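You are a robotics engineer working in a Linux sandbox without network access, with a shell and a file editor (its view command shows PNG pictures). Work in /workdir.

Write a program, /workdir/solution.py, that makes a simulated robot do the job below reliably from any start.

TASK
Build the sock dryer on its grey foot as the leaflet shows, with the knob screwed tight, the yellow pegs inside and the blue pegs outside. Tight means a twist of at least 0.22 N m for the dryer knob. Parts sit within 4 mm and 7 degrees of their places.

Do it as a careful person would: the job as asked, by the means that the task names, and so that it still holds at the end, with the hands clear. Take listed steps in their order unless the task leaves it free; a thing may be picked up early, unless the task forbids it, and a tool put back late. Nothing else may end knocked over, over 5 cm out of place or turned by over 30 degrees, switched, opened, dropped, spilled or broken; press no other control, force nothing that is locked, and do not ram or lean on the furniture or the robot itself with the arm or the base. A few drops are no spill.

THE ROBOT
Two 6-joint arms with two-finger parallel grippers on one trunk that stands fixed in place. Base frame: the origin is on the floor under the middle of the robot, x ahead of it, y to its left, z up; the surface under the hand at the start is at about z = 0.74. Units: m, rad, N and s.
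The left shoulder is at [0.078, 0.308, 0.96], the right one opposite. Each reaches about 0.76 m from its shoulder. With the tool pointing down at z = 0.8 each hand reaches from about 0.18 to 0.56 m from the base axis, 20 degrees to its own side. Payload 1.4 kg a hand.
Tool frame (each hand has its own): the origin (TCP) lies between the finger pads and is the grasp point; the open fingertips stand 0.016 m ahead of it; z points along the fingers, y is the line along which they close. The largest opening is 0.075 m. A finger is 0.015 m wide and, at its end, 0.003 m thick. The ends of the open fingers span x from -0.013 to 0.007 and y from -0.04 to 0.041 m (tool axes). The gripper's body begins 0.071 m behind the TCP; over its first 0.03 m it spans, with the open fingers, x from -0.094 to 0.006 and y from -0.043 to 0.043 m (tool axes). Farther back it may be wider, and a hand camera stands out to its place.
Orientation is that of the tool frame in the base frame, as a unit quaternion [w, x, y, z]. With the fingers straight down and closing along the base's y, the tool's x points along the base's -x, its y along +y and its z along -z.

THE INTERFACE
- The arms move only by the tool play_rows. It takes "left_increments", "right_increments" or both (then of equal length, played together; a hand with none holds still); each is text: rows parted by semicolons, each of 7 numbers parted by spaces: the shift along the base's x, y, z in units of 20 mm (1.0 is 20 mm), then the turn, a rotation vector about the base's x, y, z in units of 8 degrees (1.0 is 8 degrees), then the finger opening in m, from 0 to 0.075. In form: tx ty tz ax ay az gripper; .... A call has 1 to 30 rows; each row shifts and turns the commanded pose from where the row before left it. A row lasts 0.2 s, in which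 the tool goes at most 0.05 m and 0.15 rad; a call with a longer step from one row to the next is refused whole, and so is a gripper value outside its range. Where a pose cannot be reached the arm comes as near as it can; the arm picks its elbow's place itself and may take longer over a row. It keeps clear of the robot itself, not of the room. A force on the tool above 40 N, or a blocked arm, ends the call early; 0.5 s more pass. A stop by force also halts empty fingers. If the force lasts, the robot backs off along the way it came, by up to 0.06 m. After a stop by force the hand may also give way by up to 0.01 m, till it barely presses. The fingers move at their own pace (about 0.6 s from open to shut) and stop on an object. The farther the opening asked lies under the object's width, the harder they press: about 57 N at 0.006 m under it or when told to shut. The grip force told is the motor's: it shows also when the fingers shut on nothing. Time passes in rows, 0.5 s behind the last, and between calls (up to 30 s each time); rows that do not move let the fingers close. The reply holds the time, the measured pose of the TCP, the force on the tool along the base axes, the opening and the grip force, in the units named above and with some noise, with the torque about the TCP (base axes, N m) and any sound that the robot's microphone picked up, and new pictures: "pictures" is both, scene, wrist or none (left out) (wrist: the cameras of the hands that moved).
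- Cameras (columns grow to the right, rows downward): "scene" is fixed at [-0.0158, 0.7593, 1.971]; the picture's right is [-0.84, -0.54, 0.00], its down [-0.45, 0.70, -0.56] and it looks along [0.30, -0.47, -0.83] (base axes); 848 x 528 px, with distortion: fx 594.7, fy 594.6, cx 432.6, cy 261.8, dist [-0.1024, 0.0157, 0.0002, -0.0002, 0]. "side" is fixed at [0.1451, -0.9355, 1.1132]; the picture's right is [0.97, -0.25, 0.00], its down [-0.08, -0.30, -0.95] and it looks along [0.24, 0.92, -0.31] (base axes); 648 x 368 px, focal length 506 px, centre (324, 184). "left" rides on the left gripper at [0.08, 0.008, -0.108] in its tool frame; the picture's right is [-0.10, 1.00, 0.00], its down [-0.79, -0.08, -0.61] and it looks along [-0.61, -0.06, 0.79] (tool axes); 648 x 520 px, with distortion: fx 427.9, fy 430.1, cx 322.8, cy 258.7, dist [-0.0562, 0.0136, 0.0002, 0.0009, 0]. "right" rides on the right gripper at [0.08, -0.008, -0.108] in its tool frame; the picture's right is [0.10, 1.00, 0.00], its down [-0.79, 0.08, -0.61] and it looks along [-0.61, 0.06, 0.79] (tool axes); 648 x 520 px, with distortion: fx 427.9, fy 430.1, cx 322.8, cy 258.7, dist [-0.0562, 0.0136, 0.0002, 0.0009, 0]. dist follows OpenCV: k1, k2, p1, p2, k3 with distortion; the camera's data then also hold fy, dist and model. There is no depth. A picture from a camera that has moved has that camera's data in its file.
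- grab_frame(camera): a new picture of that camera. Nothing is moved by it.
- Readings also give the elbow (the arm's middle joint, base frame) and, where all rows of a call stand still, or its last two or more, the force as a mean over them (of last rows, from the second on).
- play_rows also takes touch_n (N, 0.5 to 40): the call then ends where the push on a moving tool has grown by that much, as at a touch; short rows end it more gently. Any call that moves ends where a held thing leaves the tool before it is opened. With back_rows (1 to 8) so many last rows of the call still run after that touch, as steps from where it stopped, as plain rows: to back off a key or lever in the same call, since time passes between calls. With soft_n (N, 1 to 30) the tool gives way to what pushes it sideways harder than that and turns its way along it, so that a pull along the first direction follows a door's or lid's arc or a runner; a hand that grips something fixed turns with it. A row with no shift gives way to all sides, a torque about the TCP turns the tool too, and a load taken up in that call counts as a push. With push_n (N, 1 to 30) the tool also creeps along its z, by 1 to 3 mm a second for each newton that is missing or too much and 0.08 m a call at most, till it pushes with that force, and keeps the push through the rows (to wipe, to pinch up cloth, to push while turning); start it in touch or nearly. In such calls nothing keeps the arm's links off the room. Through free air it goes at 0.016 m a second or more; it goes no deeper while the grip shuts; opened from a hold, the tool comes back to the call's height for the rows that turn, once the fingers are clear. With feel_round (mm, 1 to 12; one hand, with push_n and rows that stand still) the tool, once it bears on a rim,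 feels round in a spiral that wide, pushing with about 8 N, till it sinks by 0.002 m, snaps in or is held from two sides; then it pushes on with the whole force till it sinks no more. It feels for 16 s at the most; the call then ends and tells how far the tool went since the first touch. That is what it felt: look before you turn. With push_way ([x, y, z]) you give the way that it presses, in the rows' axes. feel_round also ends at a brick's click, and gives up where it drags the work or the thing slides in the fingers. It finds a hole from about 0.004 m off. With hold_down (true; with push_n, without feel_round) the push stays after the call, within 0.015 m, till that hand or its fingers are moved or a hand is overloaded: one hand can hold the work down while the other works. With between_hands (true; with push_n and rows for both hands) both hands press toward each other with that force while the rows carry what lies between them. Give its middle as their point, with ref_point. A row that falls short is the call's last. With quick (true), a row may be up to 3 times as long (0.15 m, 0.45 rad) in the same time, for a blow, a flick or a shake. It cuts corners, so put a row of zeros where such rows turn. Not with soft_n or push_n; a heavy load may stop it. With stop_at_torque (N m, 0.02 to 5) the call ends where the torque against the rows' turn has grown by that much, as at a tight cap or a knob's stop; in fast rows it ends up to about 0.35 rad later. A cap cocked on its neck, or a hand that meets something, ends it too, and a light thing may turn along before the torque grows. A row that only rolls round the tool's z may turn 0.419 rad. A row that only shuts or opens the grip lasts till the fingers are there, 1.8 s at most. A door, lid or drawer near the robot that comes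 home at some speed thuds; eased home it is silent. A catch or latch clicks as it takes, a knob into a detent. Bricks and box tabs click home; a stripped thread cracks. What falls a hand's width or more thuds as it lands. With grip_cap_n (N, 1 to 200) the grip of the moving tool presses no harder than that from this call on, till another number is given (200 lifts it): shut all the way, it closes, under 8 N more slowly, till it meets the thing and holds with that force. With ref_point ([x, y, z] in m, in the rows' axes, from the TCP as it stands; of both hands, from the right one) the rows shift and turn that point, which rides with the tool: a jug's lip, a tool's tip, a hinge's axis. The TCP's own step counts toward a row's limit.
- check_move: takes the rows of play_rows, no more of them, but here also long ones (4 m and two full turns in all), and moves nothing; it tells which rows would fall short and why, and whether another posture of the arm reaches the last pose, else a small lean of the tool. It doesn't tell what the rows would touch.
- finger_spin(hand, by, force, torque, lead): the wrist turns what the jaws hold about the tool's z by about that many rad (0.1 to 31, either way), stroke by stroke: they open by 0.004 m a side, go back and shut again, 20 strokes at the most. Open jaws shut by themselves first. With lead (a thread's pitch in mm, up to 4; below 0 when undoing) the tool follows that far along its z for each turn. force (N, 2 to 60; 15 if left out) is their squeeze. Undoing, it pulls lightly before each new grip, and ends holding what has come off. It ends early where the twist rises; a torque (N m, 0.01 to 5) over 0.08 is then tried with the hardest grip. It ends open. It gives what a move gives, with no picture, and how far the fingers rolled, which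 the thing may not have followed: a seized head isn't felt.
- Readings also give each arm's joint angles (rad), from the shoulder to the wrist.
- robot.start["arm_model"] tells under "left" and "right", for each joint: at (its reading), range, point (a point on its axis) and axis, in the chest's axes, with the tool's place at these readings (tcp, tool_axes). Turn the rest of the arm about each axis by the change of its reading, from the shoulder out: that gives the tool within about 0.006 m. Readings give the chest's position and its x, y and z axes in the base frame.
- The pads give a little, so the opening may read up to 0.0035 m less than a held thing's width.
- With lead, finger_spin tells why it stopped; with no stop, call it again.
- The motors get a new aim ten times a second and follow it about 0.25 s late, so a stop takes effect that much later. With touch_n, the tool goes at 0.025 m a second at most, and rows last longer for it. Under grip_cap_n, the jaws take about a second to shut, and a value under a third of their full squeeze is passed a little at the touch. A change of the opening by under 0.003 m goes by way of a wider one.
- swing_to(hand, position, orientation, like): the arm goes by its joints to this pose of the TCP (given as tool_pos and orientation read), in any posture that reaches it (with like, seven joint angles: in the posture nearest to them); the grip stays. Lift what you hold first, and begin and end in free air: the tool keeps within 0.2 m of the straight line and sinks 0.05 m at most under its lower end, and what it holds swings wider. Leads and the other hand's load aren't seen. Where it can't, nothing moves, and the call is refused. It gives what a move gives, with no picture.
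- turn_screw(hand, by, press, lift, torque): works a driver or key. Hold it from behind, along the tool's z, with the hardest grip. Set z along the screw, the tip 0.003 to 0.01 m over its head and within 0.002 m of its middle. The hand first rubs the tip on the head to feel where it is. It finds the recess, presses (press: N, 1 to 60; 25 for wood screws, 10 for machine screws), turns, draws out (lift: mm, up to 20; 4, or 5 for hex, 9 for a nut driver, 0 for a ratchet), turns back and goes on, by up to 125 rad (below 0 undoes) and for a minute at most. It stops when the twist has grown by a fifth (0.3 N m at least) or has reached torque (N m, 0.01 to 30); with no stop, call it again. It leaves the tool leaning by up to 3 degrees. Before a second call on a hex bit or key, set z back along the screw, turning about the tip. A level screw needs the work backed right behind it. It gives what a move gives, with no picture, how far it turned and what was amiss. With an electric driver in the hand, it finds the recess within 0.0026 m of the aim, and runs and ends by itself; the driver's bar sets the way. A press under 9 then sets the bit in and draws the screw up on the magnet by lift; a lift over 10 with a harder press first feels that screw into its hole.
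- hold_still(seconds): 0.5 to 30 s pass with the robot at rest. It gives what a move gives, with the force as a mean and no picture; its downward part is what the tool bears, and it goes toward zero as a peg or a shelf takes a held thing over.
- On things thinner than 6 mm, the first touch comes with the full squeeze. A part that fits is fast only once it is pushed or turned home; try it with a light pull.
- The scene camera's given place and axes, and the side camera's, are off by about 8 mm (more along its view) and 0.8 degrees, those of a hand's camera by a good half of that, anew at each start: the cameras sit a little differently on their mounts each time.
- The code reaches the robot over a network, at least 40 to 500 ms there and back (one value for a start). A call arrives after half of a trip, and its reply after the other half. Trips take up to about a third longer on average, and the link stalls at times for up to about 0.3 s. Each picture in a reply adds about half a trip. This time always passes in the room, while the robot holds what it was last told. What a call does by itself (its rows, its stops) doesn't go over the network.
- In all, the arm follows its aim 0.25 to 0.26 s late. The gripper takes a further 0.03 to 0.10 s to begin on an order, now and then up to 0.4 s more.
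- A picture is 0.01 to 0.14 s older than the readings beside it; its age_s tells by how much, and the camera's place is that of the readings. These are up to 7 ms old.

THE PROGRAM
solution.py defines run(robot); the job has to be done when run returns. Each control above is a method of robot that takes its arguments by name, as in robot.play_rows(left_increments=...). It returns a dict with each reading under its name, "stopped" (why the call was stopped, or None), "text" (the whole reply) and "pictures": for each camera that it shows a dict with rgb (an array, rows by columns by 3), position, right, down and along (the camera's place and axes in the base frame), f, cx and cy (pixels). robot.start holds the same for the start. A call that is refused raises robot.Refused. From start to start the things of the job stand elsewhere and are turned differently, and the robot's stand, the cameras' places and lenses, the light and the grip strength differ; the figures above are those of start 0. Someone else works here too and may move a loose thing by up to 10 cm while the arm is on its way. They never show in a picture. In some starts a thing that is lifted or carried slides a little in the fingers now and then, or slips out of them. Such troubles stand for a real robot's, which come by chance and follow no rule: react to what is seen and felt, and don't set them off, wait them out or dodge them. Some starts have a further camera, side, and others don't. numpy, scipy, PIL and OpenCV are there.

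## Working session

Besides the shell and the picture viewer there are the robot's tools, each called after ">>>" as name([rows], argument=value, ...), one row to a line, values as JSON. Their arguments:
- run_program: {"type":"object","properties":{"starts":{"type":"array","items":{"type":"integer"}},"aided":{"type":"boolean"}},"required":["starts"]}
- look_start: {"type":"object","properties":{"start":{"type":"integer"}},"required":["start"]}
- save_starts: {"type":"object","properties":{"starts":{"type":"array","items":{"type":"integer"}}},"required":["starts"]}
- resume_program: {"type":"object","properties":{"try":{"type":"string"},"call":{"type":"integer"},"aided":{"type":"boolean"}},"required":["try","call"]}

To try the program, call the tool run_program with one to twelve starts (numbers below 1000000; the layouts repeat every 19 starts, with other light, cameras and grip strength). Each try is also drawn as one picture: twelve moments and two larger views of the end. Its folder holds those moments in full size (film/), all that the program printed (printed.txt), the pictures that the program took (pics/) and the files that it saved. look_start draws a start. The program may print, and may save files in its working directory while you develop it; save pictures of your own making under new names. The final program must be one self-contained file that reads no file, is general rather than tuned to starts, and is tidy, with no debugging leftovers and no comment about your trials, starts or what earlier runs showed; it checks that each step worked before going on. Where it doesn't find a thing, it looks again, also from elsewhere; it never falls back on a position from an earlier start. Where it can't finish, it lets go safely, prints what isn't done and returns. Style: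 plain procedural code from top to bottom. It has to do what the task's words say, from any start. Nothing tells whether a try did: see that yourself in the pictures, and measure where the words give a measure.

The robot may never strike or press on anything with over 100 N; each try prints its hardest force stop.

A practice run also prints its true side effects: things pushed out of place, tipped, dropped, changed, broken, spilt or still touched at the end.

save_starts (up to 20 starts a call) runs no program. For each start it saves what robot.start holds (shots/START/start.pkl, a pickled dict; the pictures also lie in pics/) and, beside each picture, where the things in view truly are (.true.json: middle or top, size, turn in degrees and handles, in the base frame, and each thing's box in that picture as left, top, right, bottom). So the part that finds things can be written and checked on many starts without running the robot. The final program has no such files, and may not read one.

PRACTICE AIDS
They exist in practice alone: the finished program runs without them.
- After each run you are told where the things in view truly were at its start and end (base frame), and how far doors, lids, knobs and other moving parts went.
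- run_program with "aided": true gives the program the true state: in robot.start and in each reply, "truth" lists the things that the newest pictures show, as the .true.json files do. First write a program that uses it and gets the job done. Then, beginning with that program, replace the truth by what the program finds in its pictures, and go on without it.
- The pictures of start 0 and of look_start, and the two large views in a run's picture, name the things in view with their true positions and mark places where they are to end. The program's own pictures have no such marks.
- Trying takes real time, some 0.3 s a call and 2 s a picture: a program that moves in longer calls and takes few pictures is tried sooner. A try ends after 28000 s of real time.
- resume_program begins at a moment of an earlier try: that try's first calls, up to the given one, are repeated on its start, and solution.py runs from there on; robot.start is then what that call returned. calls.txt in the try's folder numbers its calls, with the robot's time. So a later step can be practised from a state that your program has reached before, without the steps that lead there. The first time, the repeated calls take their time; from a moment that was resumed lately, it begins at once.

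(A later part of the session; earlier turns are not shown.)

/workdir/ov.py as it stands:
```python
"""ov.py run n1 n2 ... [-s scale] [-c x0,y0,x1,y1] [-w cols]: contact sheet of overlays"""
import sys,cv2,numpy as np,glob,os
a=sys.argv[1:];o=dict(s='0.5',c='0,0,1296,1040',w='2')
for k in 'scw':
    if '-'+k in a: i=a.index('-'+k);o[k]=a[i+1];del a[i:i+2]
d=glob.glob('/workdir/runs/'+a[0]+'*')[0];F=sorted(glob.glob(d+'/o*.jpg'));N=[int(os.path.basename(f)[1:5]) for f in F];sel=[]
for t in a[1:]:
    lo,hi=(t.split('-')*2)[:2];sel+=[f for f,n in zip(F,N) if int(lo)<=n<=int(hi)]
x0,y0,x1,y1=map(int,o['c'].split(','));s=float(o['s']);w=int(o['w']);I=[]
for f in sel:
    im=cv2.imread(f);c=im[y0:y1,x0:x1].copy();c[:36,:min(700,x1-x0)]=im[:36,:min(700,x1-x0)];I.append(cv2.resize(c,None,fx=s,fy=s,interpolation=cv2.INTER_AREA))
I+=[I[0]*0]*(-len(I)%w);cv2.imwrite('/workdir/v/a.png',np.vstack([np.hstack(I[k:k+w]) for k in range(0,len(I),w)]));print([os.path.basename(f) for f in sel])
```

```bash
cd /workdir && grep -n "peck post l [0-7] \[ 1.4 -2.1" -B6 runs/015_start41/log.txt | cut -c1-140; ls runs/015_start41/o*.jpg | sed 's/.*o0//;s/.jpg//' | tr '\n' ' ' | cut -c1-700; python ov.py 015_start41 222-262 -s 0.3 -w 6
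```

```text
70-  push 3 [-0.7  0.4  7.7] [-1.3, 0.2, 7.2]
71-  push 6 [-0.4  0.7  7.5] [-1.2, 0.2, 9.9]
72-  push 9 [-0.1  1.4  7.1] [0.3, 0.1, 13.6]
73-  push 12 [-0.7  1.1  7. ] [-0.5, 0.5, 16.7]
74-    align l 89 84 n17   home [ 0.2 -0.7  7.7]
75-    align l 93 0 n0     align r 90 90 n38 [ 0.1 -0.5 -0.6 -0.   0.   0.1]
76:  peck post l 1 [ 1.4 -2.1 42.7] [ 1.6 -2.3 41.9]
000 002 003 005 006 008 009 011 012 014 015 017 020 038 041 046 048 049 050 051 053 055 056 058 059 066 067 072 073 078 079 088 089 096 097 106 107 116 117 127 131 134 143 145 147 149 150 159 160 168 170 179 181 182 189 190 195 197 206 208 220 227 230 232 240 242 244 246 257 264 267 268 277 278 287 288 297 299 308 309 310 319 321 330 331 341 343 345 346 355 356 365 366 374 375 384 385 391 392 401 402 410 411 422 424 433 435 444 445 454 456 465 467 468 477 478 480 490 494 496 499 509 512 514 515 517 518 520 522 524 526 527 530 532 534 536 538 541 543 544 546 547 555 558 566 568 570 571 573 575 578 580 581 583 584 587 589 591 593 594 597 599 600 602 603 611 614 622 624 626 628 630 632 635 637 
['o0227.jpg', 'o0230.jpg', 'o0232.jpg', 'o0240.jpg', 'o0242.jpg', 'o0244.jpg', 'o0246.jpg', 'o0257.jpg']
```

View /workdir/v/a.png

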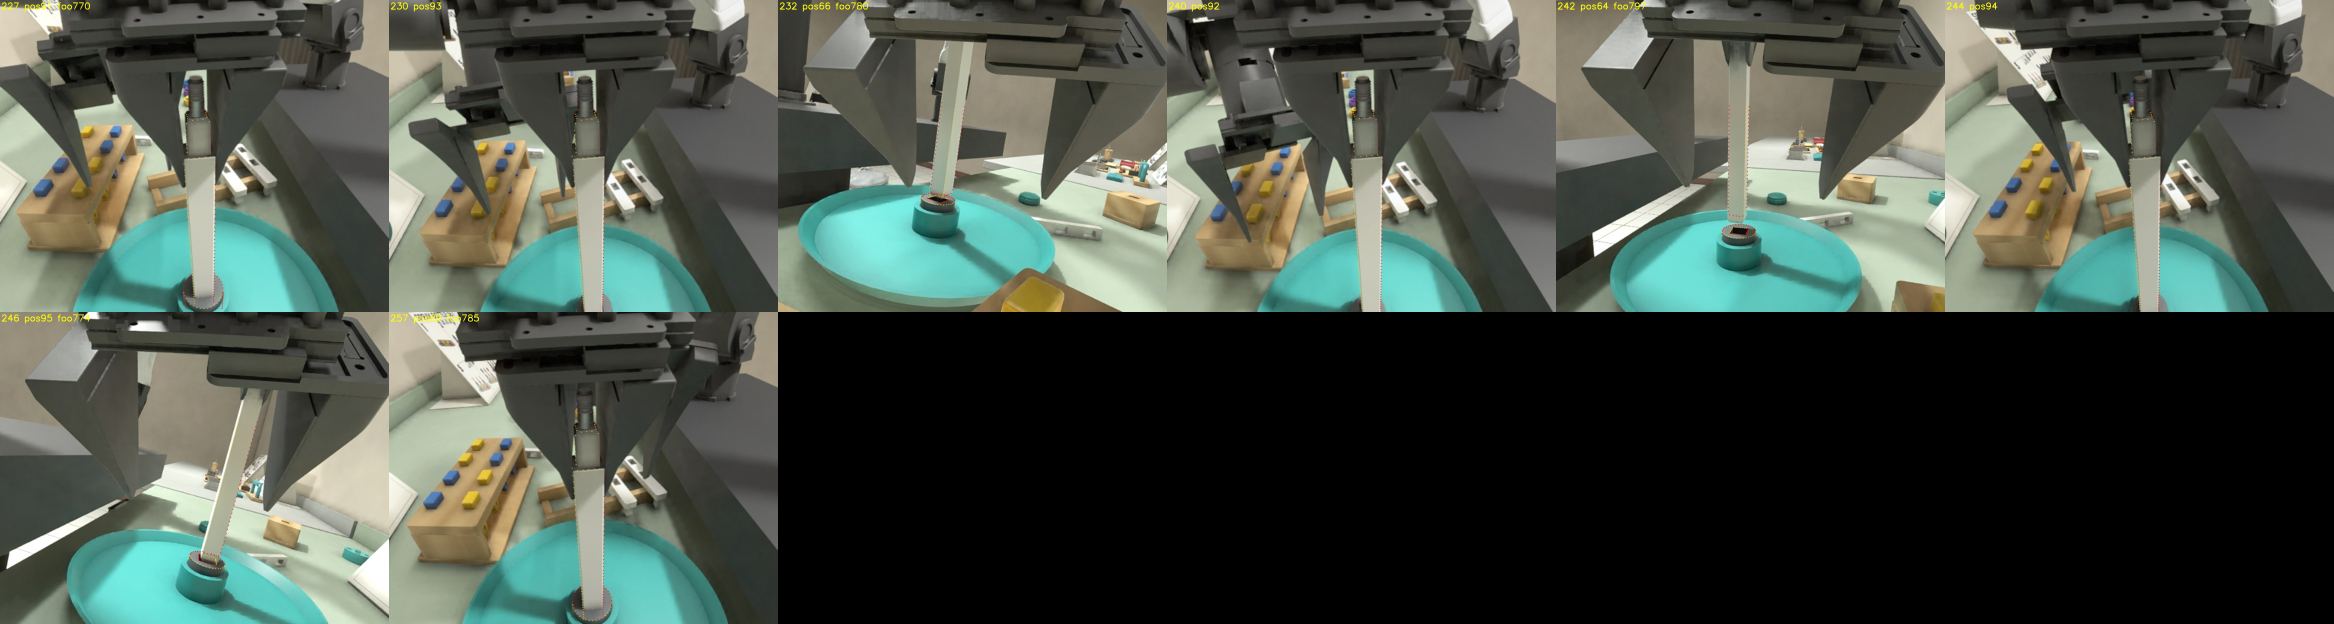

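```bash
cd /workdir && ls && wc -l src/*.py
```

```text
__pycache__
build.py
cal1.pkl
cal1.py
cal1.txt
cal2.py
cal3.pkl
cal3.py
cal4.pkl
cal4.py
col1.py
core.py
cover.py
d1.txt
d2.txt
dev.py
dry.py
dry.txt
du.py
e1.py
e2.py
e3.py
e4.py
ed.py
eng.py
fr1.py
fr2.py
geo.py
kin.py
models.py
ov.py
p.prof
pics
runs
sheet.py
shots
solution.py
src
start0
t1.pkl
t1.py
t10.py
t11.py
t12.py
t13.py
t14.pkl
t14.py
t15.py
t16.py
t17.py
t18.py
t19.py
t2.py
t20.py
t21.py
t22.py
t23.py
t24.py
t3.py
t30.py
t31.py
t4.py
t5.py
t6.py
t7.py
t8.pkl
t8.py
t9.py
tools_list.py
util.py
v
x_dev.py
x_play.py
x_survey.py
   156 src/10_geom.py
   206 src/15_models.py
   204 src/20_move.py
   241 src/30_vision.py
    86 src/35_calibrate.py
   184 src/40_room.py
   355 src/50_find.py
   223 src/60_plan.py
   458 src/70_handle.py
   299 src/80_job.py
  2412 total
[ctx4] first full run of pipeline begins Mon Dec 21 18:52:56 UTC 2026
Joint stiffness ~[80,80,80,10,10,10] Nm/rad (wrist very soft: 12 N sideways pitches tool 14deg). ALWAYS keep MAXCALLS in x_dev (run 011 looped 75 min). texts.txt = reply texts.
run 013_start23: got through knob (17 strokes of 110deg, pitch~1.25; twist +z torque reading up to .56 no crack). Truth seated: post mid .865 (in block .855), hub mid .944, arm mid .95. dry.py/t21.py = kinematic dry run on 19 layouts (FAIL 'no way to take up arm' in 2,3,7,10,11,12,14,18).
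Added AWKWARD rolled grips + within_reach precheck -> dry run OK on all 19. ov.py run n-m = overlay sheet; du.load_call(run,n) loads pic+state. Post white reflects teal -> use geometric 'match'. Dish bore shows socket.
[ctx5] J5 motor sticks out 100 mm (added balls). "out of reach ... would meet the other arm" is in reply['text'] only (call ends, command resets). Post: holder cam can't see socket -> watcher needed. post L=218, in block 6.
```

```bash
cd /workdir && cat src/10_geom.py src/15_models.py src/20_move.py
```

```text
"""Builds the sock dryer: dish, post, hub, arms, knob, yellow pegs, blue pegs.

Parts are found with the hand cameras by fitting edge models to the pictures.
Poses are 4x4 matrices in the base frame, in metres; the part drawings are in millimetres.
"""
import itertools

import cv2
import numpy as np
from scipy.sparse.csgraph import dijkstra
from scipy.spatial import ConvexHull

cv2.setNumThreads(1)

TABLE = 0.74
MM = 0.001
DEG = np.pi / 180
UP = np.array([0, 0, 1.0])
EYE = np.eye(4)


class Trouble(Exception):
    """A step did not work out; the caller may try it another way."""


# ---------------------------------------------------------------- poses

def norm(v):
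    return np.linalg.norm(v, axis=-1)


def unit(v):
    v = np.asarray(v, float)
    return v / np.maximum(norm(v), 1e-12)[..., None]


def shift(x, y=None, z=None):
    p = np.asarray(x, float) if y is None else np.stack(np.broadcast_arrays(x, y, z), -1)
    T = np.zeros(p.shape[:-1] + (4, 4)) + EYE
    T[..., :3, 3] = p
    return T


def turn(axis, angle):
    T = np.zeros(np.shape(angle) + (4, 4)) + EYE
    i, j = (axis + 1) % 3, (axis + 2) % 3
    T[..., i, i] = T[..., j, j] = np.cos(angle)
    T[..., j, i] = np.sin(angle)
    T[..., i, j] = -np.sin(angle)
    return T


def frame(x_axis, y_axis, z_axis, origin):
    T = np.eye(4)
    T[:3] = np.array([x_axis, y_axis, z_axis, origin]).T
    return T


def inv(T):
    out = np.zeros(T.shape) + EYE
    out[..., :3, :3] = np.swapaxes(T[..., :3, :3], -1, -2)
    out[..., :3, 3:] = -out[..., :3, :3] @ T[..., :3, 3:]
    return out


def carry(T, points):
    """Points given in the frame T, in T's parent frame."""
    points = np.asarray(points, float)
    origin = T[..., None, :3, 3] if points.ndim > 1 else T[..., :3, 3]
    return points @ np.swapaxes(T[..., :3, :3], -1, -2) + origin


def delta(x):
    """The pose with the shift x[:3] and the rotation vector x[3:]."""
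    T = np.eye(4)
    T[:3, :3] = cv2.Rodrigues(np.array(x[3:6], float))[0]
    T[:3, 3] = x[:3]
    return T


def twist(T):
    """The reverse of delta."""
    R = T[:3, :3]
    v = 0.5 * np.array([R[2, 1] - R[1, 2], R[0, 2] - R[2, 0], R[1, 0] - R[0, 1]])
    sine, cosine = norm(v), 0.5 * (np.trace(R) - 1)
    if cosine < -0.9:
        return np.r_[T[:3, 3], cv2.Rodrigues(np.ascontiguousarray(R))[0].ravel()]
    return np.r_[T[:3, 3], v * (np.arctan2(sine, cosine) / sine if sine > 1e-9 else 1)]


def blend(A, B, share):
    """The pose that lies this share of the way from A to B."""
    return A @ delta(share * twist(inv(A) @ B))


def heading(T):
    return np.arctan2(T[1, 0], T[0, 0])


def wrap(angle, period=2 * np.pi):
    return (angle + period / 2) % period - period / 2


def pointing(position, yaw, lean):
    """A tool pose with the fingers down, leaning toward the direction yaw."""
    return shift(position) @ turn(2, yaw) @ turn(1, np.pi - np.asarray(lean))


# ---------------------------------------------------------------- the robot's arms

SIDE = {'left': 1, 'right': -1}
OTHER = {'left': 'right', 'right': 'left'}
LOWEST = np.array([-2.583, -1.536, 0.035, -1.536, 0.035, -2.059])
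HIGHEST = np.array([3.019, 2.059, 3.054, 1.536, 3.107, 2.059])
WRIST_TO_TCP = shift(0.0444, 0, 0.1661)


def shoulder(hand):
    return np.array([0.06, 0.3 * SIDE[hand], 0.96])


def links(hand, q):
    """Frames of the upper arm, forearm, wrist link and tool at the joint angles q."""
    s = SIDE[hand]
    upper = shift(shoulder(hand)) @ turn(2, -s * q[..., 0]) @ shift([0.02, 0, 0]) @ turn(1, q[..., 1])
    fore = upper @ shift([0, 0, 0.264]) @ turn(1, q[..., 2])
    wrist = fore @ shift([-0.06, 0, 0.245]) @ turn(1, q[..., 3])
    tool = wrist @ shift([0, 0, 0.0741]) @ turn(0, -s * (q[..., 4] - np.pi / 2)) @ turn(2, -s * q[..., 5])
    return upper, fore, wrist, tool @ WRIST_TO_TCP


def joints(hand, T):
    """Joint angles for the tool poses T; NaN where the arm is too short."""
    s = SIDE[hand]
    w = carry(T, -WRIST_TO_TCP[:3, 3]) - shoulder(hand)
    swing = np.arctan2(w[..., 1], w[..., 0])
    L = turn(2, -swing) @ T
    pitch = np.arctan2(L[..., 0, 2], L[..., 2, 2]) % (2 * np.pi)
    tilt = -np.arcsin(np.clip(L[..., 1, 2], -1, 1))
    M = turn(0, -tilt) @ turn(1, -pitch) @ L
    u = np.hypot(w[..., 0], w[..., 1]) - 0.02 - 0.0741 * np.sin(pitch)
    v = w[..., 2] - 0.0741 * np.cos(pitch)
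    a, b = 0.264, np.hypot(0.245, 0.06)
    cosine = (u * u + v * v - a * a - b * b) / (2 * a * b)
    bend = np.arccos(np.where(np.abs(cosine) < 1, cosine, np.nan))
    q2 = np.arctan2(u, v) - np.arctan2(b * np.sin(bend), a + b * cosine)
    q3 = bend + np.arctan2(0.06, 0.245)
    roll = np.arctan2(M[..., 1, 0], M[..., 0, 0])
    return np.stack([-s * swing, q2, q3, pitch - q2 - q3, np.pi / 2 - s * tilt, -s * roll], -1)


def slack(q):
    """How far the joints are from their limits and from a stretched or folded arm, in rad."""
    room = np.minimum(q - LOWEST, HIGHEST - q).min(-1)
    room = np.minimum(room, np.minimum(0.5 * (q[..., 2] - 0.55), 1.3 - np.abs(q[..., 4] - np.pi / 2)))
    return np.nan_to_num(room, nan=-9)


# ---------------------------------------------------------------- drawings of the parts (mm)
# An edge row holds: point, direction, the normals of its two faces, rounding radius, type, colour.

CONVEX, ROUND, CONCAVE = 0, 1, 2
TEAL, PLAIN, YELLOW, BLUE, WOOD, PURPLE = range(6)
CORNERS = np.array([[1, 1], [-1, 1], [-1, -1], [1, -1.0]])
FACES = np.array([[0, 1, 0], [-1, 0, 0], [0, -1, 0], [1, 0, 0.0]])


def line(a, b, face_a, face_b, count, radius=0, kind=CONVEX):
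    a, b = np.array(a, float), np.array(b, float)
    margin = min(1 / norm(b - a), 0.2)
    s = margin + (1 - 2 * margin) * (np.arange(count) + 0.5) / count
    return np.c_[a + s[:, None] * (b - a), np.tile([*unit(b - a), *unit(face_a), *unit(face_b), radius, kind], (count, 1))]


def circle(r, z, face_a, face_b, count, radius=0, kind=CONVEX):
    """The faces are given as (outward, upward)."""
    angle = (np.arange(count) + 0.5) * 2 * np.pi / count
    out = np.c_[np.cos(angle), np.sin(angle), 0 * angle]
    return np.c_[out * r + UP * z, np.cross(UP, out), unit(out * face_a[0] + UP * face_a[1]),
                 unit(out * face_b[0] + UP * face_b[1]), np.tile([radius, kind], (count, 1))]


def flanks(r, z0, z1, count):
    return np.vstack([line(UP * z0, UP * z1, [s, 0, 0], [s, 0, 0], count, r, ROUND) for s in (1, -1)])


def rectangle(middle, hx, hy, z):
    return np.c_[CORNERS * [hx, hy] + middle, [z] * 4]


def hole(middle, hx, hy, z, up=1, count=5):
    c = rectangle(middle, hx, hy, z)
    return np.vstack([line(c[i], c[(i + 1) % 4], UP * up, -FACES[i], count) for i in range(4)])


def column(levels, counts, bottom=0, top=0, radius=0):
    """Rectangular sections (hx, hy, z) from the bottom up; bottom and top give the points on each end edge."""
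    rings = [rectangle((0, 0), hx - radius, hy - radius, z) for hx, hy, z in levels]
    rings[0][:, 2] += radius
    rings[-1][:, 2] -= radius
    faces = [[np.cross(a[(i + 1) % 4] - a[i], b[i] - a[i]) for i in range(4)] for a, b in zip(rings, rings[1:])]
    rows = []
    for i in range(4):
        rows += [line(a[i], b[i], f[i], f[i - 1], n, radius) for a, b, f, n in zip(rings, rings[1:], faces, counts)]
        rows += [line(rings[k][i], rings[k][(i + 1) % 4], faces[k][i], UP * up, n, radius)
                 for k, up, n in ((0, -1, bottom), (-1, 1, top)) if n]
    return np.vstack(rows)


def hull(points):
    """The bounding planes of a convex solid, in metres."""
    return np.unique(ConvexHull(np.array(points, float)).equations.round(6), axis=0) * [1, 1, 1, MM]


def box(x, y, hx, hy, z0, z1, count):
    edges = column([(hx, hy, z0), (hx, hy, z1)], (3,), count, count)
    edges[:, :2] += x, y
    return edges


def block_corners(block):
    x, y, hx, hy, *levels = block
    angle = np.arange(16) * np.pi / 8
    outline = CORNERS * [hx, hy] + (x, y) if hy > 0 else np.c_[x + hx * np.cos(angle), y + hx * np.sin(angle)]
    return np.array([(*p, z) for p in outline for z in levels])


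def make_model(colour, edges, blocks):
    """A block (x, y, hx, hy, z0, z1) is a box; with hy = 0 a drum of radius hx; with hy < 0 a ring with the bore -hy."""
    rows = np.vstack(edges)
    rows[:, [0, 1, 2, 12]] *= MM
    points = np.vstack([block_corners(b) * MM for b in blocks] or [rows[:, :3]])
    middle = (points.min(0) + points.max(0)) / 2
    return dict(edges=np.c_[rows, np.full(len(rows), colour)], solids=[hull(block_corners(b)) for b in blocks if b[3] >= 0],
                blocks=np.array(blocks, float) * MM, colour=colour, middle=middle, size=norm(points - middle).max())


def joined(model, others):
    """One model made of a model and others, given as (model, pose in the first one's frame)."""
    edges, solids = [model['edges']], list(model['solids'])
    for other, T in others:
        E = other['edges'].copy()
        E[:, :3], E[:, 3:6] = carry(T, E[:, :3]), E[:, 3:6] @ T[:3, :3].T
        flat = E[:, 13] != ROUND
        E[flat, 6:12] = np.c_[E[flat, 6:9] @ T[:3, :3].T, E[flat, 9:12] @ T[:3, :3].T]
        edges.append(E)
        solids += [planes @ inv(T) for planes in other['solids']]
    return dict(model, edges=np.vstack(edges), solids=solids)


def draw_foot():
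    return make_model(PLAIN, [circle(66.5, 15, (1, 0), (0, 1), 80, 3.5), circle(17, 52, (1, 0), (0, 1), 36),
                              flanks(17, 18.5, 52, 10), circle(17, 18.5, (1, 0), (0, 1), 24, kind=CONCAVE),
                              circle(70, 0, (1, 0), (0, -1), 50), hole((0, 0), 8.3, 8.3, 52, count=7)],
                      [(0, 0, 68, 0, 0, 18), (0, 0, 17, 0, 18, 52)])


def ring_solids(bore, r, z0, z1, count):
    piece = [(bore, 0), (bore, 1), (r, 0), (r, 1 / 3), (r, 2 / 3), (r, 1)]
    return [hull([turn(2, (k + s) * 2 * np.pi / count)[:3, 0] * out + UP * z for out, s in piece for z in (z0, z1)])
            for k in range(count)]


def draw_dish():
    model = make_model(TEAL, [circle(118.5, 14, (1, -0.6), (0, 1), 130), circle(106.5, 3.2, (-1, 0.6), (0, 1), 50, kind=CONCAVE),
                              circle(23.15, 26, (1, 0), (0, 1), 50), circle(17.8, 26, (-1, 0), (0, 1), 40),
                              circle(23.15, 3.2, (1, 0), (0, 1), 30, kind=CONCAVE), flanks(23.15, 3.2, 26, 6)],
                       [(0, 0, 23.1, 0, 3, 26), (0, 0, 118, 0, 0, 3), (0, 0, 118.5, -108, 0, 14)])
    return dict(model, solids=ring_solids(18.7, 23.1, 0, 26, 10) + ring_solids(23, 118, 0, 3, 6))


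def draw_post():
    return make_model(PLAIN, [column([(6, 6, 0), (8, 8, 2), (8, 8, 177)], (1, 45), 3, 5),
                              column([(6, 6, 177), (6, 6, 194), (4.7, 4.7, 196)], (6, 1), top=3), flanks(3.5, 196, 216, 5)],
                      [(0, 0, 8, 8, 2, 177), (0, 0, 6, 6, 177, 195), (0, 0, 3.5, 0, 195, 218)])


def draw_hub():
    pockets = [hole((s * 18.1, 0), 3.9, 4.9, 22, count=4) for s in (1, -1)]
    pockets += [hole((0, s * 18.1), 4.9, 3.9, 22, count=4) for s in (1, -1)]
    return make_model(TEAL, [circle(28, 22, (1, 0), (0, 1), 56), circle(28, 0, (1, 0), (0, -1), 56), flanks(28, 0, 22, 7),
                             hole((0, 0), 6.25, 6.25, 22), hole((0, 0), 6.25, 6.25, 0, -1), *pockets], [(0, 0, 28, 0, 0, 22)])


def draw_arm():
    """The origin is where the tenon leaves the bar; x runs outward along the bar."""
    edges = [column([(1.7, 2.4, -20), (3.6, 4.45, -15.7), (3.6, 4.45, 0)], (2, 6), bottom=2)]
    for z, up in ((0, -1), (10, 1)):
        edges += [line([-4, s * 9, z], [99, s * 9, z], UP * up, [0, s, 0], 26) for s in (1, -1)]
        edges += [line([x, -6, z], [x, 6, z], UP * up, [s, 0, 0], 5) for x, s in ((-7, -1), (102, 1))]
        edges += [hole((x * 1000, 0), 8.37, 4.91, z, up) for x in SLOTS]
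    edges += [line([x, k * 6, 0], [x, k * 6, 10], [s, 0, 0], [0, k, 0], 4, 3) for x, s in ((-4, -1), (99, 1)) for k in (1, -1)]
    return make_model(PLAIN, edges, [(47.5, 0, 53.7, 9, 0, 10), (0, 0, 3.6, 4.45, -19, 0)])


def draw_knob():
    return make_model(TEAL, [circle(20, 0, (1, 0), (0, -1), 44), flanks(20, 0, 10.2, 6), circle(18.7, 13.2, (1, 0), (0.3, 1), 44),
                             circle(18.7, 10.2, (1, 0), (1, 0.5), 30, kind=CONCAVE)],
                      [(0, 0, 19.5, 0, 0, 10), (0, 0, 18.2, 0, 10, 13), (0, 0, 7, 0, 13, 17)])


def draw_peg_head(colour):
    return make_model(colour, [column([(11, 7, 0), (11, 7, 12)], (4,), 6, 6, 2.5)], [(0, 0, 10.3, 6.2, 0.8, 11.2)])


def draw_peg(colour):
    """The origin is in the middle of the head's underside; x runs along the head."""
    edges = [draw_peg_head(colour)['edges'][:, :14] / [MM, MM, MM, *[1] * 9, MM, 1],
             column([(2.9, 4.5, -52), (5.65, 4.5, -43.3), (7.75, 4.5, -11), (7.75, 4.5, 0)], (5, 14, 4), bottom=6)]
    edges += [line([-4.8, s * 4.5, -11], [4.8, s * 4.5, -11], [0, s, 0], -UP, 6) for s in (1, -1)]
    return make_model(colour, edges, [(0, 0, 10.3, 6.2, 0.8, 11.2), (0, 0, 7.5, 4.4, -14, 1), (0, 0, 5.6, 4.4, -43, -14),
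                                      (0, 0, 2.8, 4.4, -52, -43)])


def draw_stand():
    return make_model(WOOD, [box(0, 0, 105, 42, 54.5, 68, 14), box(0, 0, 105, 53, 0, 7.7, 10)],
                      [(0, 0, 105, 42, 0, 68), (0, 0, 105, 53, 0, 7.7)])


def draw_rack():
    rails = [(0, s * 30, 90, 5, 0, 23.5) for s in (1, -1)]
    bars = [(s * 83, 0, 5, 25, 0, 8) for s in (1, -1)]
    return make_model(WOOD, [box(*rail, 14) for rail in rails], rails + bars)


def draw_block():
    return make_model(WOOD, [box(0, 0, 35, 35, 0, 45, 10)], [(0, 0, 35, 35, 0, 45)])


def draw_leaflet():
    """The origin is in the middle of its lower edge; it leans back along x."""
    edges = [line([0, -213, 2], [0, 213, 2], [-1, 0, 0.55], -UP, 60)]
    edges += [line([0, s * 213, 2], [82, s * 213, 150], [-1, 0, 0.55], [0, s, 0], 25) for s in (1, -1)]
    steps = ((-3, 0, 40), (18, 40, 90), (45, 90, 160), (83, 160, 280))
    return make_model(PLAIN, edges, [((x + 175) / 2, 0, (175 - x) / 2, 216, z0, z1) for x, z0, z1 in steps])


def draw_fingers(width):
    """The outline of the fingers as their own camera sees it."""
    outline = [(6.16, 24.68, -53.31), (5.94, 7.43, -11.63), (5.73, 2.6, 16.13), (5.21, 0, 15.59),
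               (-5.13, 0, 15.62), (-17.66, 0, 1.51), (-45.11, 1.85, -29)]
    edges = []
    for s in (1, -1):
        points = [(x, s * (width / MM / 2 + t), z) for x, t, z in outline]
        edges += [line(a, b, [1, 0, 0], [1, 0, 0], n) for a, b, n in zip(points, points[1:], (20, 14, 3, 5, 10, 10))]
    return make_model(PLAIN, edges, [])


def gripper_solids(width):
    return [s - np.c_[np.zeros((len(s), 3)), s[:, 1] * side * width / 2] for s, side in zip(GRIPPER, (1, -1, 0))]


FINGER = [(5.7, 0, 16), (5.7, 2.6, 16), (-5.1, 0, 16), (-5.1, 2.6, 16), (6.2, 0, -56), (6.2, 26, -56), (-68, 0, -56), (-68, 26, -56)]
GRIPPER = [hull(np.array(FINGER) * [1, s, 1]) for s in (1, -1)] + [hull(list(itertools.product((-94, 10), (-68, 68), (-55, -90))))]
SLOTS = (0.0441, 0.0841)
STAND_PLACES = [shift([x, y, 0.068]) for y in (-0.024, 0.024) for x in (-0.069, -0.023, 0.023, 0.069)]
STAND_PEGS = ['yellow', 'yellow', 'blue', 'blue', 'blue', 'blue', 'yellow', 'yellow']
POST_IN_BLOCK = shift(UP * 0.006)
MODELS = dict(foot=draw_foot(), dish=draw_dish(), post=draw_post(), hub=draw_hub(), arm=draw_arm(), knob=draw_knob(),
              yellow=draw_peg(YELLOW), blue=draw_peg(BLUE), stand=draw_stand(), rack=draw_rack(), block=draw_block(),
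              leaflet=draw_leaflet())
HEADS = dict(yellow=draw_peg_head(YELLOW), blue=draw_peg_head(BLUE))


# ---------------------------------------------------------------- moving the hands

OPEN = 0.075
PLAY = 0.0032
STICTION = np.array([4.5e-3 + PLAY, 9e-3, 8e-3, 7e-3, 7e-3, 6.5e-3])
STIFFNESS = np.array([80, 80, 80, 10, 10, 10.0])
MID_POSTURE = np.array([0.3, 0.3, 1.7, 1.1, 1.57, 0])
# joint zeros, joint gains, joint terms that only turn the tool, tool shift and turn, base shift and turn
ERROR_SIZES = np.repeat([0.015, 0.012, 0.02, 0.002, 0.02, 0.002, 0.01], [6, 6, 6, 3, 3, 3, 3])
CAMERA_MOUNT = {'left': delta([0.0797, 0.0078, -0.1070, -0.4966, -0.5471, 1.6008]),
                'right': delta([0.0799, -0.0076, -0.1077, -0.5338, -0.4835, 1.4153])}

STATE = {}   # the robot and its last reply
HANDS = {}   # for each hand: readings, last command, calibration, what it holds
PARTS = {}   # for each thing on the table: kind, pose, what it rests on


def read_pose(reply, hand):
    w, *v = reply[hand + '_orientation']
    return delta(np.r_[reply[hand + '_tool_pos'], 2 * np.arctan2(norm(v), w) * unit(v)])


def tool_at(hand, q, errors=None):
    """Where the tool truly is when the joints read q. ERROR_SIZES lists the terms."""
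    e = HANDS[hand]['errors'] if errors is None else errors
    q = q + e[:6] + e[6:12] * (q - MID_POSTURE)
    T, turned = links(hand, np.array([q, q + e[12:18]]))[3]
    base = delta(e[24:30])
    T[..., :3, :3] = base[:3, :3] @ turned[..., :3, :3]
    T[..., :3, 3] += base[:3, 3]
    return T @ delta(e[18:24])


def joints_for(hand, T, rounds=3):
    """What the joints read when the tool truly is at T."""
    read = T @ inv(tool(hand)) @ links(hand, HANDS[hand]['q'])[3]
    for _ in range(rounds - 1):
        read = read @ inv(tool_at(hand, joints(hand, read))) @ T
    return joints(hand, read)


def tool(hand):
    return tool_at(hand, HANDS[hand]['q'])


def take_reading(hand, read):
    """The first joint has play: the arm follows its motor only once that is taken up."""
    H = HANDS[hand]
    H['motors'] = read
    H['q'] = np.r_[np.clip(H['turned_at'], read[0] - PLAY, read[0] + PLAY), read[1:]]
    H['turned_at'] = H['q'][0]
    if H['holds']:
        PARTS[H['holds']]['T'] = tool(hand) @ H['grasp']


def take_reply(reply):
    STATE['reply'] = reply
    for hand, H in HANDS.items():
        read = joints(hand, read_pose(reply, hand))
        take_reading(hand, read if np.isfinite(read).all() else np.delete(reply[hand + '_joint angles'], 2))
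        H['width'] = reply[hand + '_gripper_width']


def set_up(robot):
    PARTS.clear()
    STATE.clear()
    STATE.update(robot=robot, sightings=[], absent=[], random=np.random.default_rng(1))
    for hand in SIDE:
        HANDS[hand] = dict(sent=read_pose(robot.start, hand), sag=np.array([1, -2.5, -2.5, 0, 1, 1]) * 1e-3,
                           turned_at=robot.start[hand + '_joint angles'][0], errors=np.zeros(len(ERROR_SIZES)),
                           mount=CAMERA_MOUNT[hand], opening=OPEN, holds=None)
    take_reply(robot.start)


def commands(hand, path, idle):
    """Poses to command so that the sticky joints follow the path, and each joint's last direction."""
    H = HANDS[hand]
    lead = np.zeros(6) if idle else (joints(hand, H['sent']) - H['q'] - H['sag']) / STICTION
    lead = np.clip(np.nan_to_num(lead), -1, 1)
    aims = []
    for before, q in zip([H['q'], *path], path):
        lead = np.clip(lead + (q - before) / 1e-3, -1, 1)
        aims.append(q + H['sag'] + STICTION * lead)
    return links(hand, np.clip(aims, LOWEST + 0.005, HIGHEST - 0.005))[3], lead


def rows_between(poses, openings):
    steps = [np.r_[b[:3, 3] - a[:3, 3], twist(b @ inv(a))[3:]] for a, b in zip(poses, poses[1:])]
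    return np.c_[np.array(steps) / np.repeat([0.02, 8 * DEG], 3), openings]


def send(poses, **options):
    """Plays the commanded poses of one or both hands; returns why the robot stopped, or None."""
    tables = {h: rows_between([HANDS[h]['sent'], *P], [HANDS[h]['opening']] * len(P)) for h, P in poses.items()}
    size = np.max([np.maximum(norm(t[:, :3]) / 2.4, norm(t[:, 3:6]) / 1.05) for t in tables.values()], 0)
    pieces = size.astype(int) + 1
    for t in tables.values():
        t[:, :6] /= pieces[:, None]
    tables = {h: np.repeat(t, pieces, 0) for h, t in tables.items()}
    for first in range(0, pieces.sum(), 30):
        rows = {h + '_increments': ';'.join(' '.join('%.5f' % v for v in row) for row in t[first:first + 30])
                for h, t in tables.items()}
        reply = STATE['robot'].play_rows(pictures='none', **rows, **options)
        take_reply(reply)
        stopped = reply['stopped'] or 'out of reach' in reply['text'] and 'the arm fell short'
        for hand, t in tables.items():
            H = HANDS[hand]
            for row in t[first:first + 30]:
                H['sent'] = shift(H['sent'][:3, 3] + 0.02 * row[:3]) @ delta(np.r_[0, 0, 0, 8 * DEG * row[3:6]]) @ shift(-H['sent'][:3, 3]) @ H['sent']
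            if stopped:
                H['sent'] = read_pose(reply, hand) if reply['stopped'] else links(hand, H['q'] + H['sag'])[3]
        for hand, H in HANDS.items():
            if has_slipped(hand):
                raise Trouble('the %s slipped out of the %s hand' % (H['holds'], hand))
        if stopped:
            return stopped
    return None


def has_slipped(hand):
    H = HANDS[hand]
    return H['holds'] and H['opening'] == 0 and H['width'] < H['held_width'] - 0.005


def follow(paths, free=True, **options):
    """Follows joint paths, one row a point. In free air it learns how far the joints sag."""
    count = max(len(path) for path in paths.values())
    plans = {h: commands(h, [*path, *[path[-1]] * (count - len(path))], False) for h, path in paths.items()}
    for hand, path in paths.items():
        swing = np.r_[HANDS[hand]['q'][0], np.array(path)[:, 0]]
        moving = np.nonzero(np.abs(np.diff(swing)) > 1e-6)[0]
        turns = np.nonzero(np.diff(np.sign(np.diff(swing)[moving])))[0]
        HANDS[hand]['turned_at'] = swing[moving[turns[-1] + 1] if len(turns) else 0]
    stopped = send({h: plan[0] for h, plan in plans.items()}, **options)
    if free and not stopped:
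        for hand, (_, lead) in plans.items():
            miss = np.clip(paths[hand][-1] - HANDS[hand]['q'], -0.015, 0.015)
            HANDS[hand]['sag'] = np.clip(HANDS[hand]['sag'] + 0.5 * miss * (np.abs(lead) > 0.9), -0.035, 0.035)
    return stopped


def paced(hand, corners, step=0.035):
    """A joint path through the corners, in rows that start and end gently."""
    corners = np.array(corners)
    fine = np.vstack([np.linspace(a, b, 8, endpoint=False) for a, b in zip(corners, corners[1:])] + [corners[-1]])
    moves = rows_between(links(hand, fine)[3], np.zeros(len(fine) - 1))
    cost = np.max([norm(moves[:, :3]) * 0.02 / step, norm(moves[:, 3:6]) * 1.15,
                   np.abs(np.diff(fine, axis=0)).max(1) / 0.16], 0)
    clock = np.r_[0, np.cumsum(cost + 1e-9)]
    rows = int(clock[-1]) + 3
    speed = np.minimum(np.minimum(np.arange(rows) + 1, 0.6 * (rows - np.arange(rows))), 2.0)
    times = np.cumsum(speed) / speed.sum() * clock[-1]
    return np.array([np.interp(times, clock, fine[:, j]) for j in range(6)]).T


def straight(hand, goal, start=None, step=0.01):
    """Joint angles along the straight line to the goal."""
    start = tool(hand) if start is None else start
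    way = twist(inv(start) @ goal)
    count = int(max(norm(way[:3]) / step, norm(way[3:]) / 0.08)) + 1
    return joints_for(hand, np.array([start @ delta(way * s) for s in np.linspace(0, 1, count + 1)]))


def slide_to(hand, goal, step=0.012, free=True):
    """Moves the tool along a straight line."""
    path = straight(hand, goal)
    if slack(path[1:]).min() < -0.02:
        raise Trouble('out of reach')
    return follow({hand: paced(hand, path, step)}, free)


def settle(hand, goal, within=0.7 * MM, tip=(0, 0, 0), tries=4):
    """Nudges the tool till the point tip (tool frame) is where the goal puts it."""
    for _ in range(tries):
        now = tool(hand)
        if norm(carry(now, tip) - carry(goal, tip)) < within and norm(twist(inv(now) @ goal)[3:]) < 0.6 * DEG:
            return
        path = straight(hand, goal, step=0.004)[1:]
        if slack(path).min() < -0.02:
            raise Trouble('out of reach')
        if follow({hand: [*path, path[-1]]}):
            return


def lead_for(hand, force, point):
    """How far the aims must lead the soft joints for the tool to push at that point with this force."""
    T = tool_at(hand, HANDS[hand]['q'] + np.vstack([np.zeros(6), np.eye(6) * 1e-5]))
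    moves = carry(T[1:] @ inv(T[0]), point) - point
    return moves @ force / 1e-5 / STIFFNESS


def relax(hand, opening=None):
    """Takes the arm's push off whatever it touches; then sets the fingers, if an opening is given."""
    rest = commands(hand, [HANDS[hand]['q']], True)[0]
    send({hand: rest})
    if opening is not None:
        fingers(hand, opening)


def fingers(hand, opening, **options):
    HANDS[hand]['opening'] = float(np.clip(opening, 0, OPEN))
    send({hand: [HANDS[hand]['sent']]}, **options)
```

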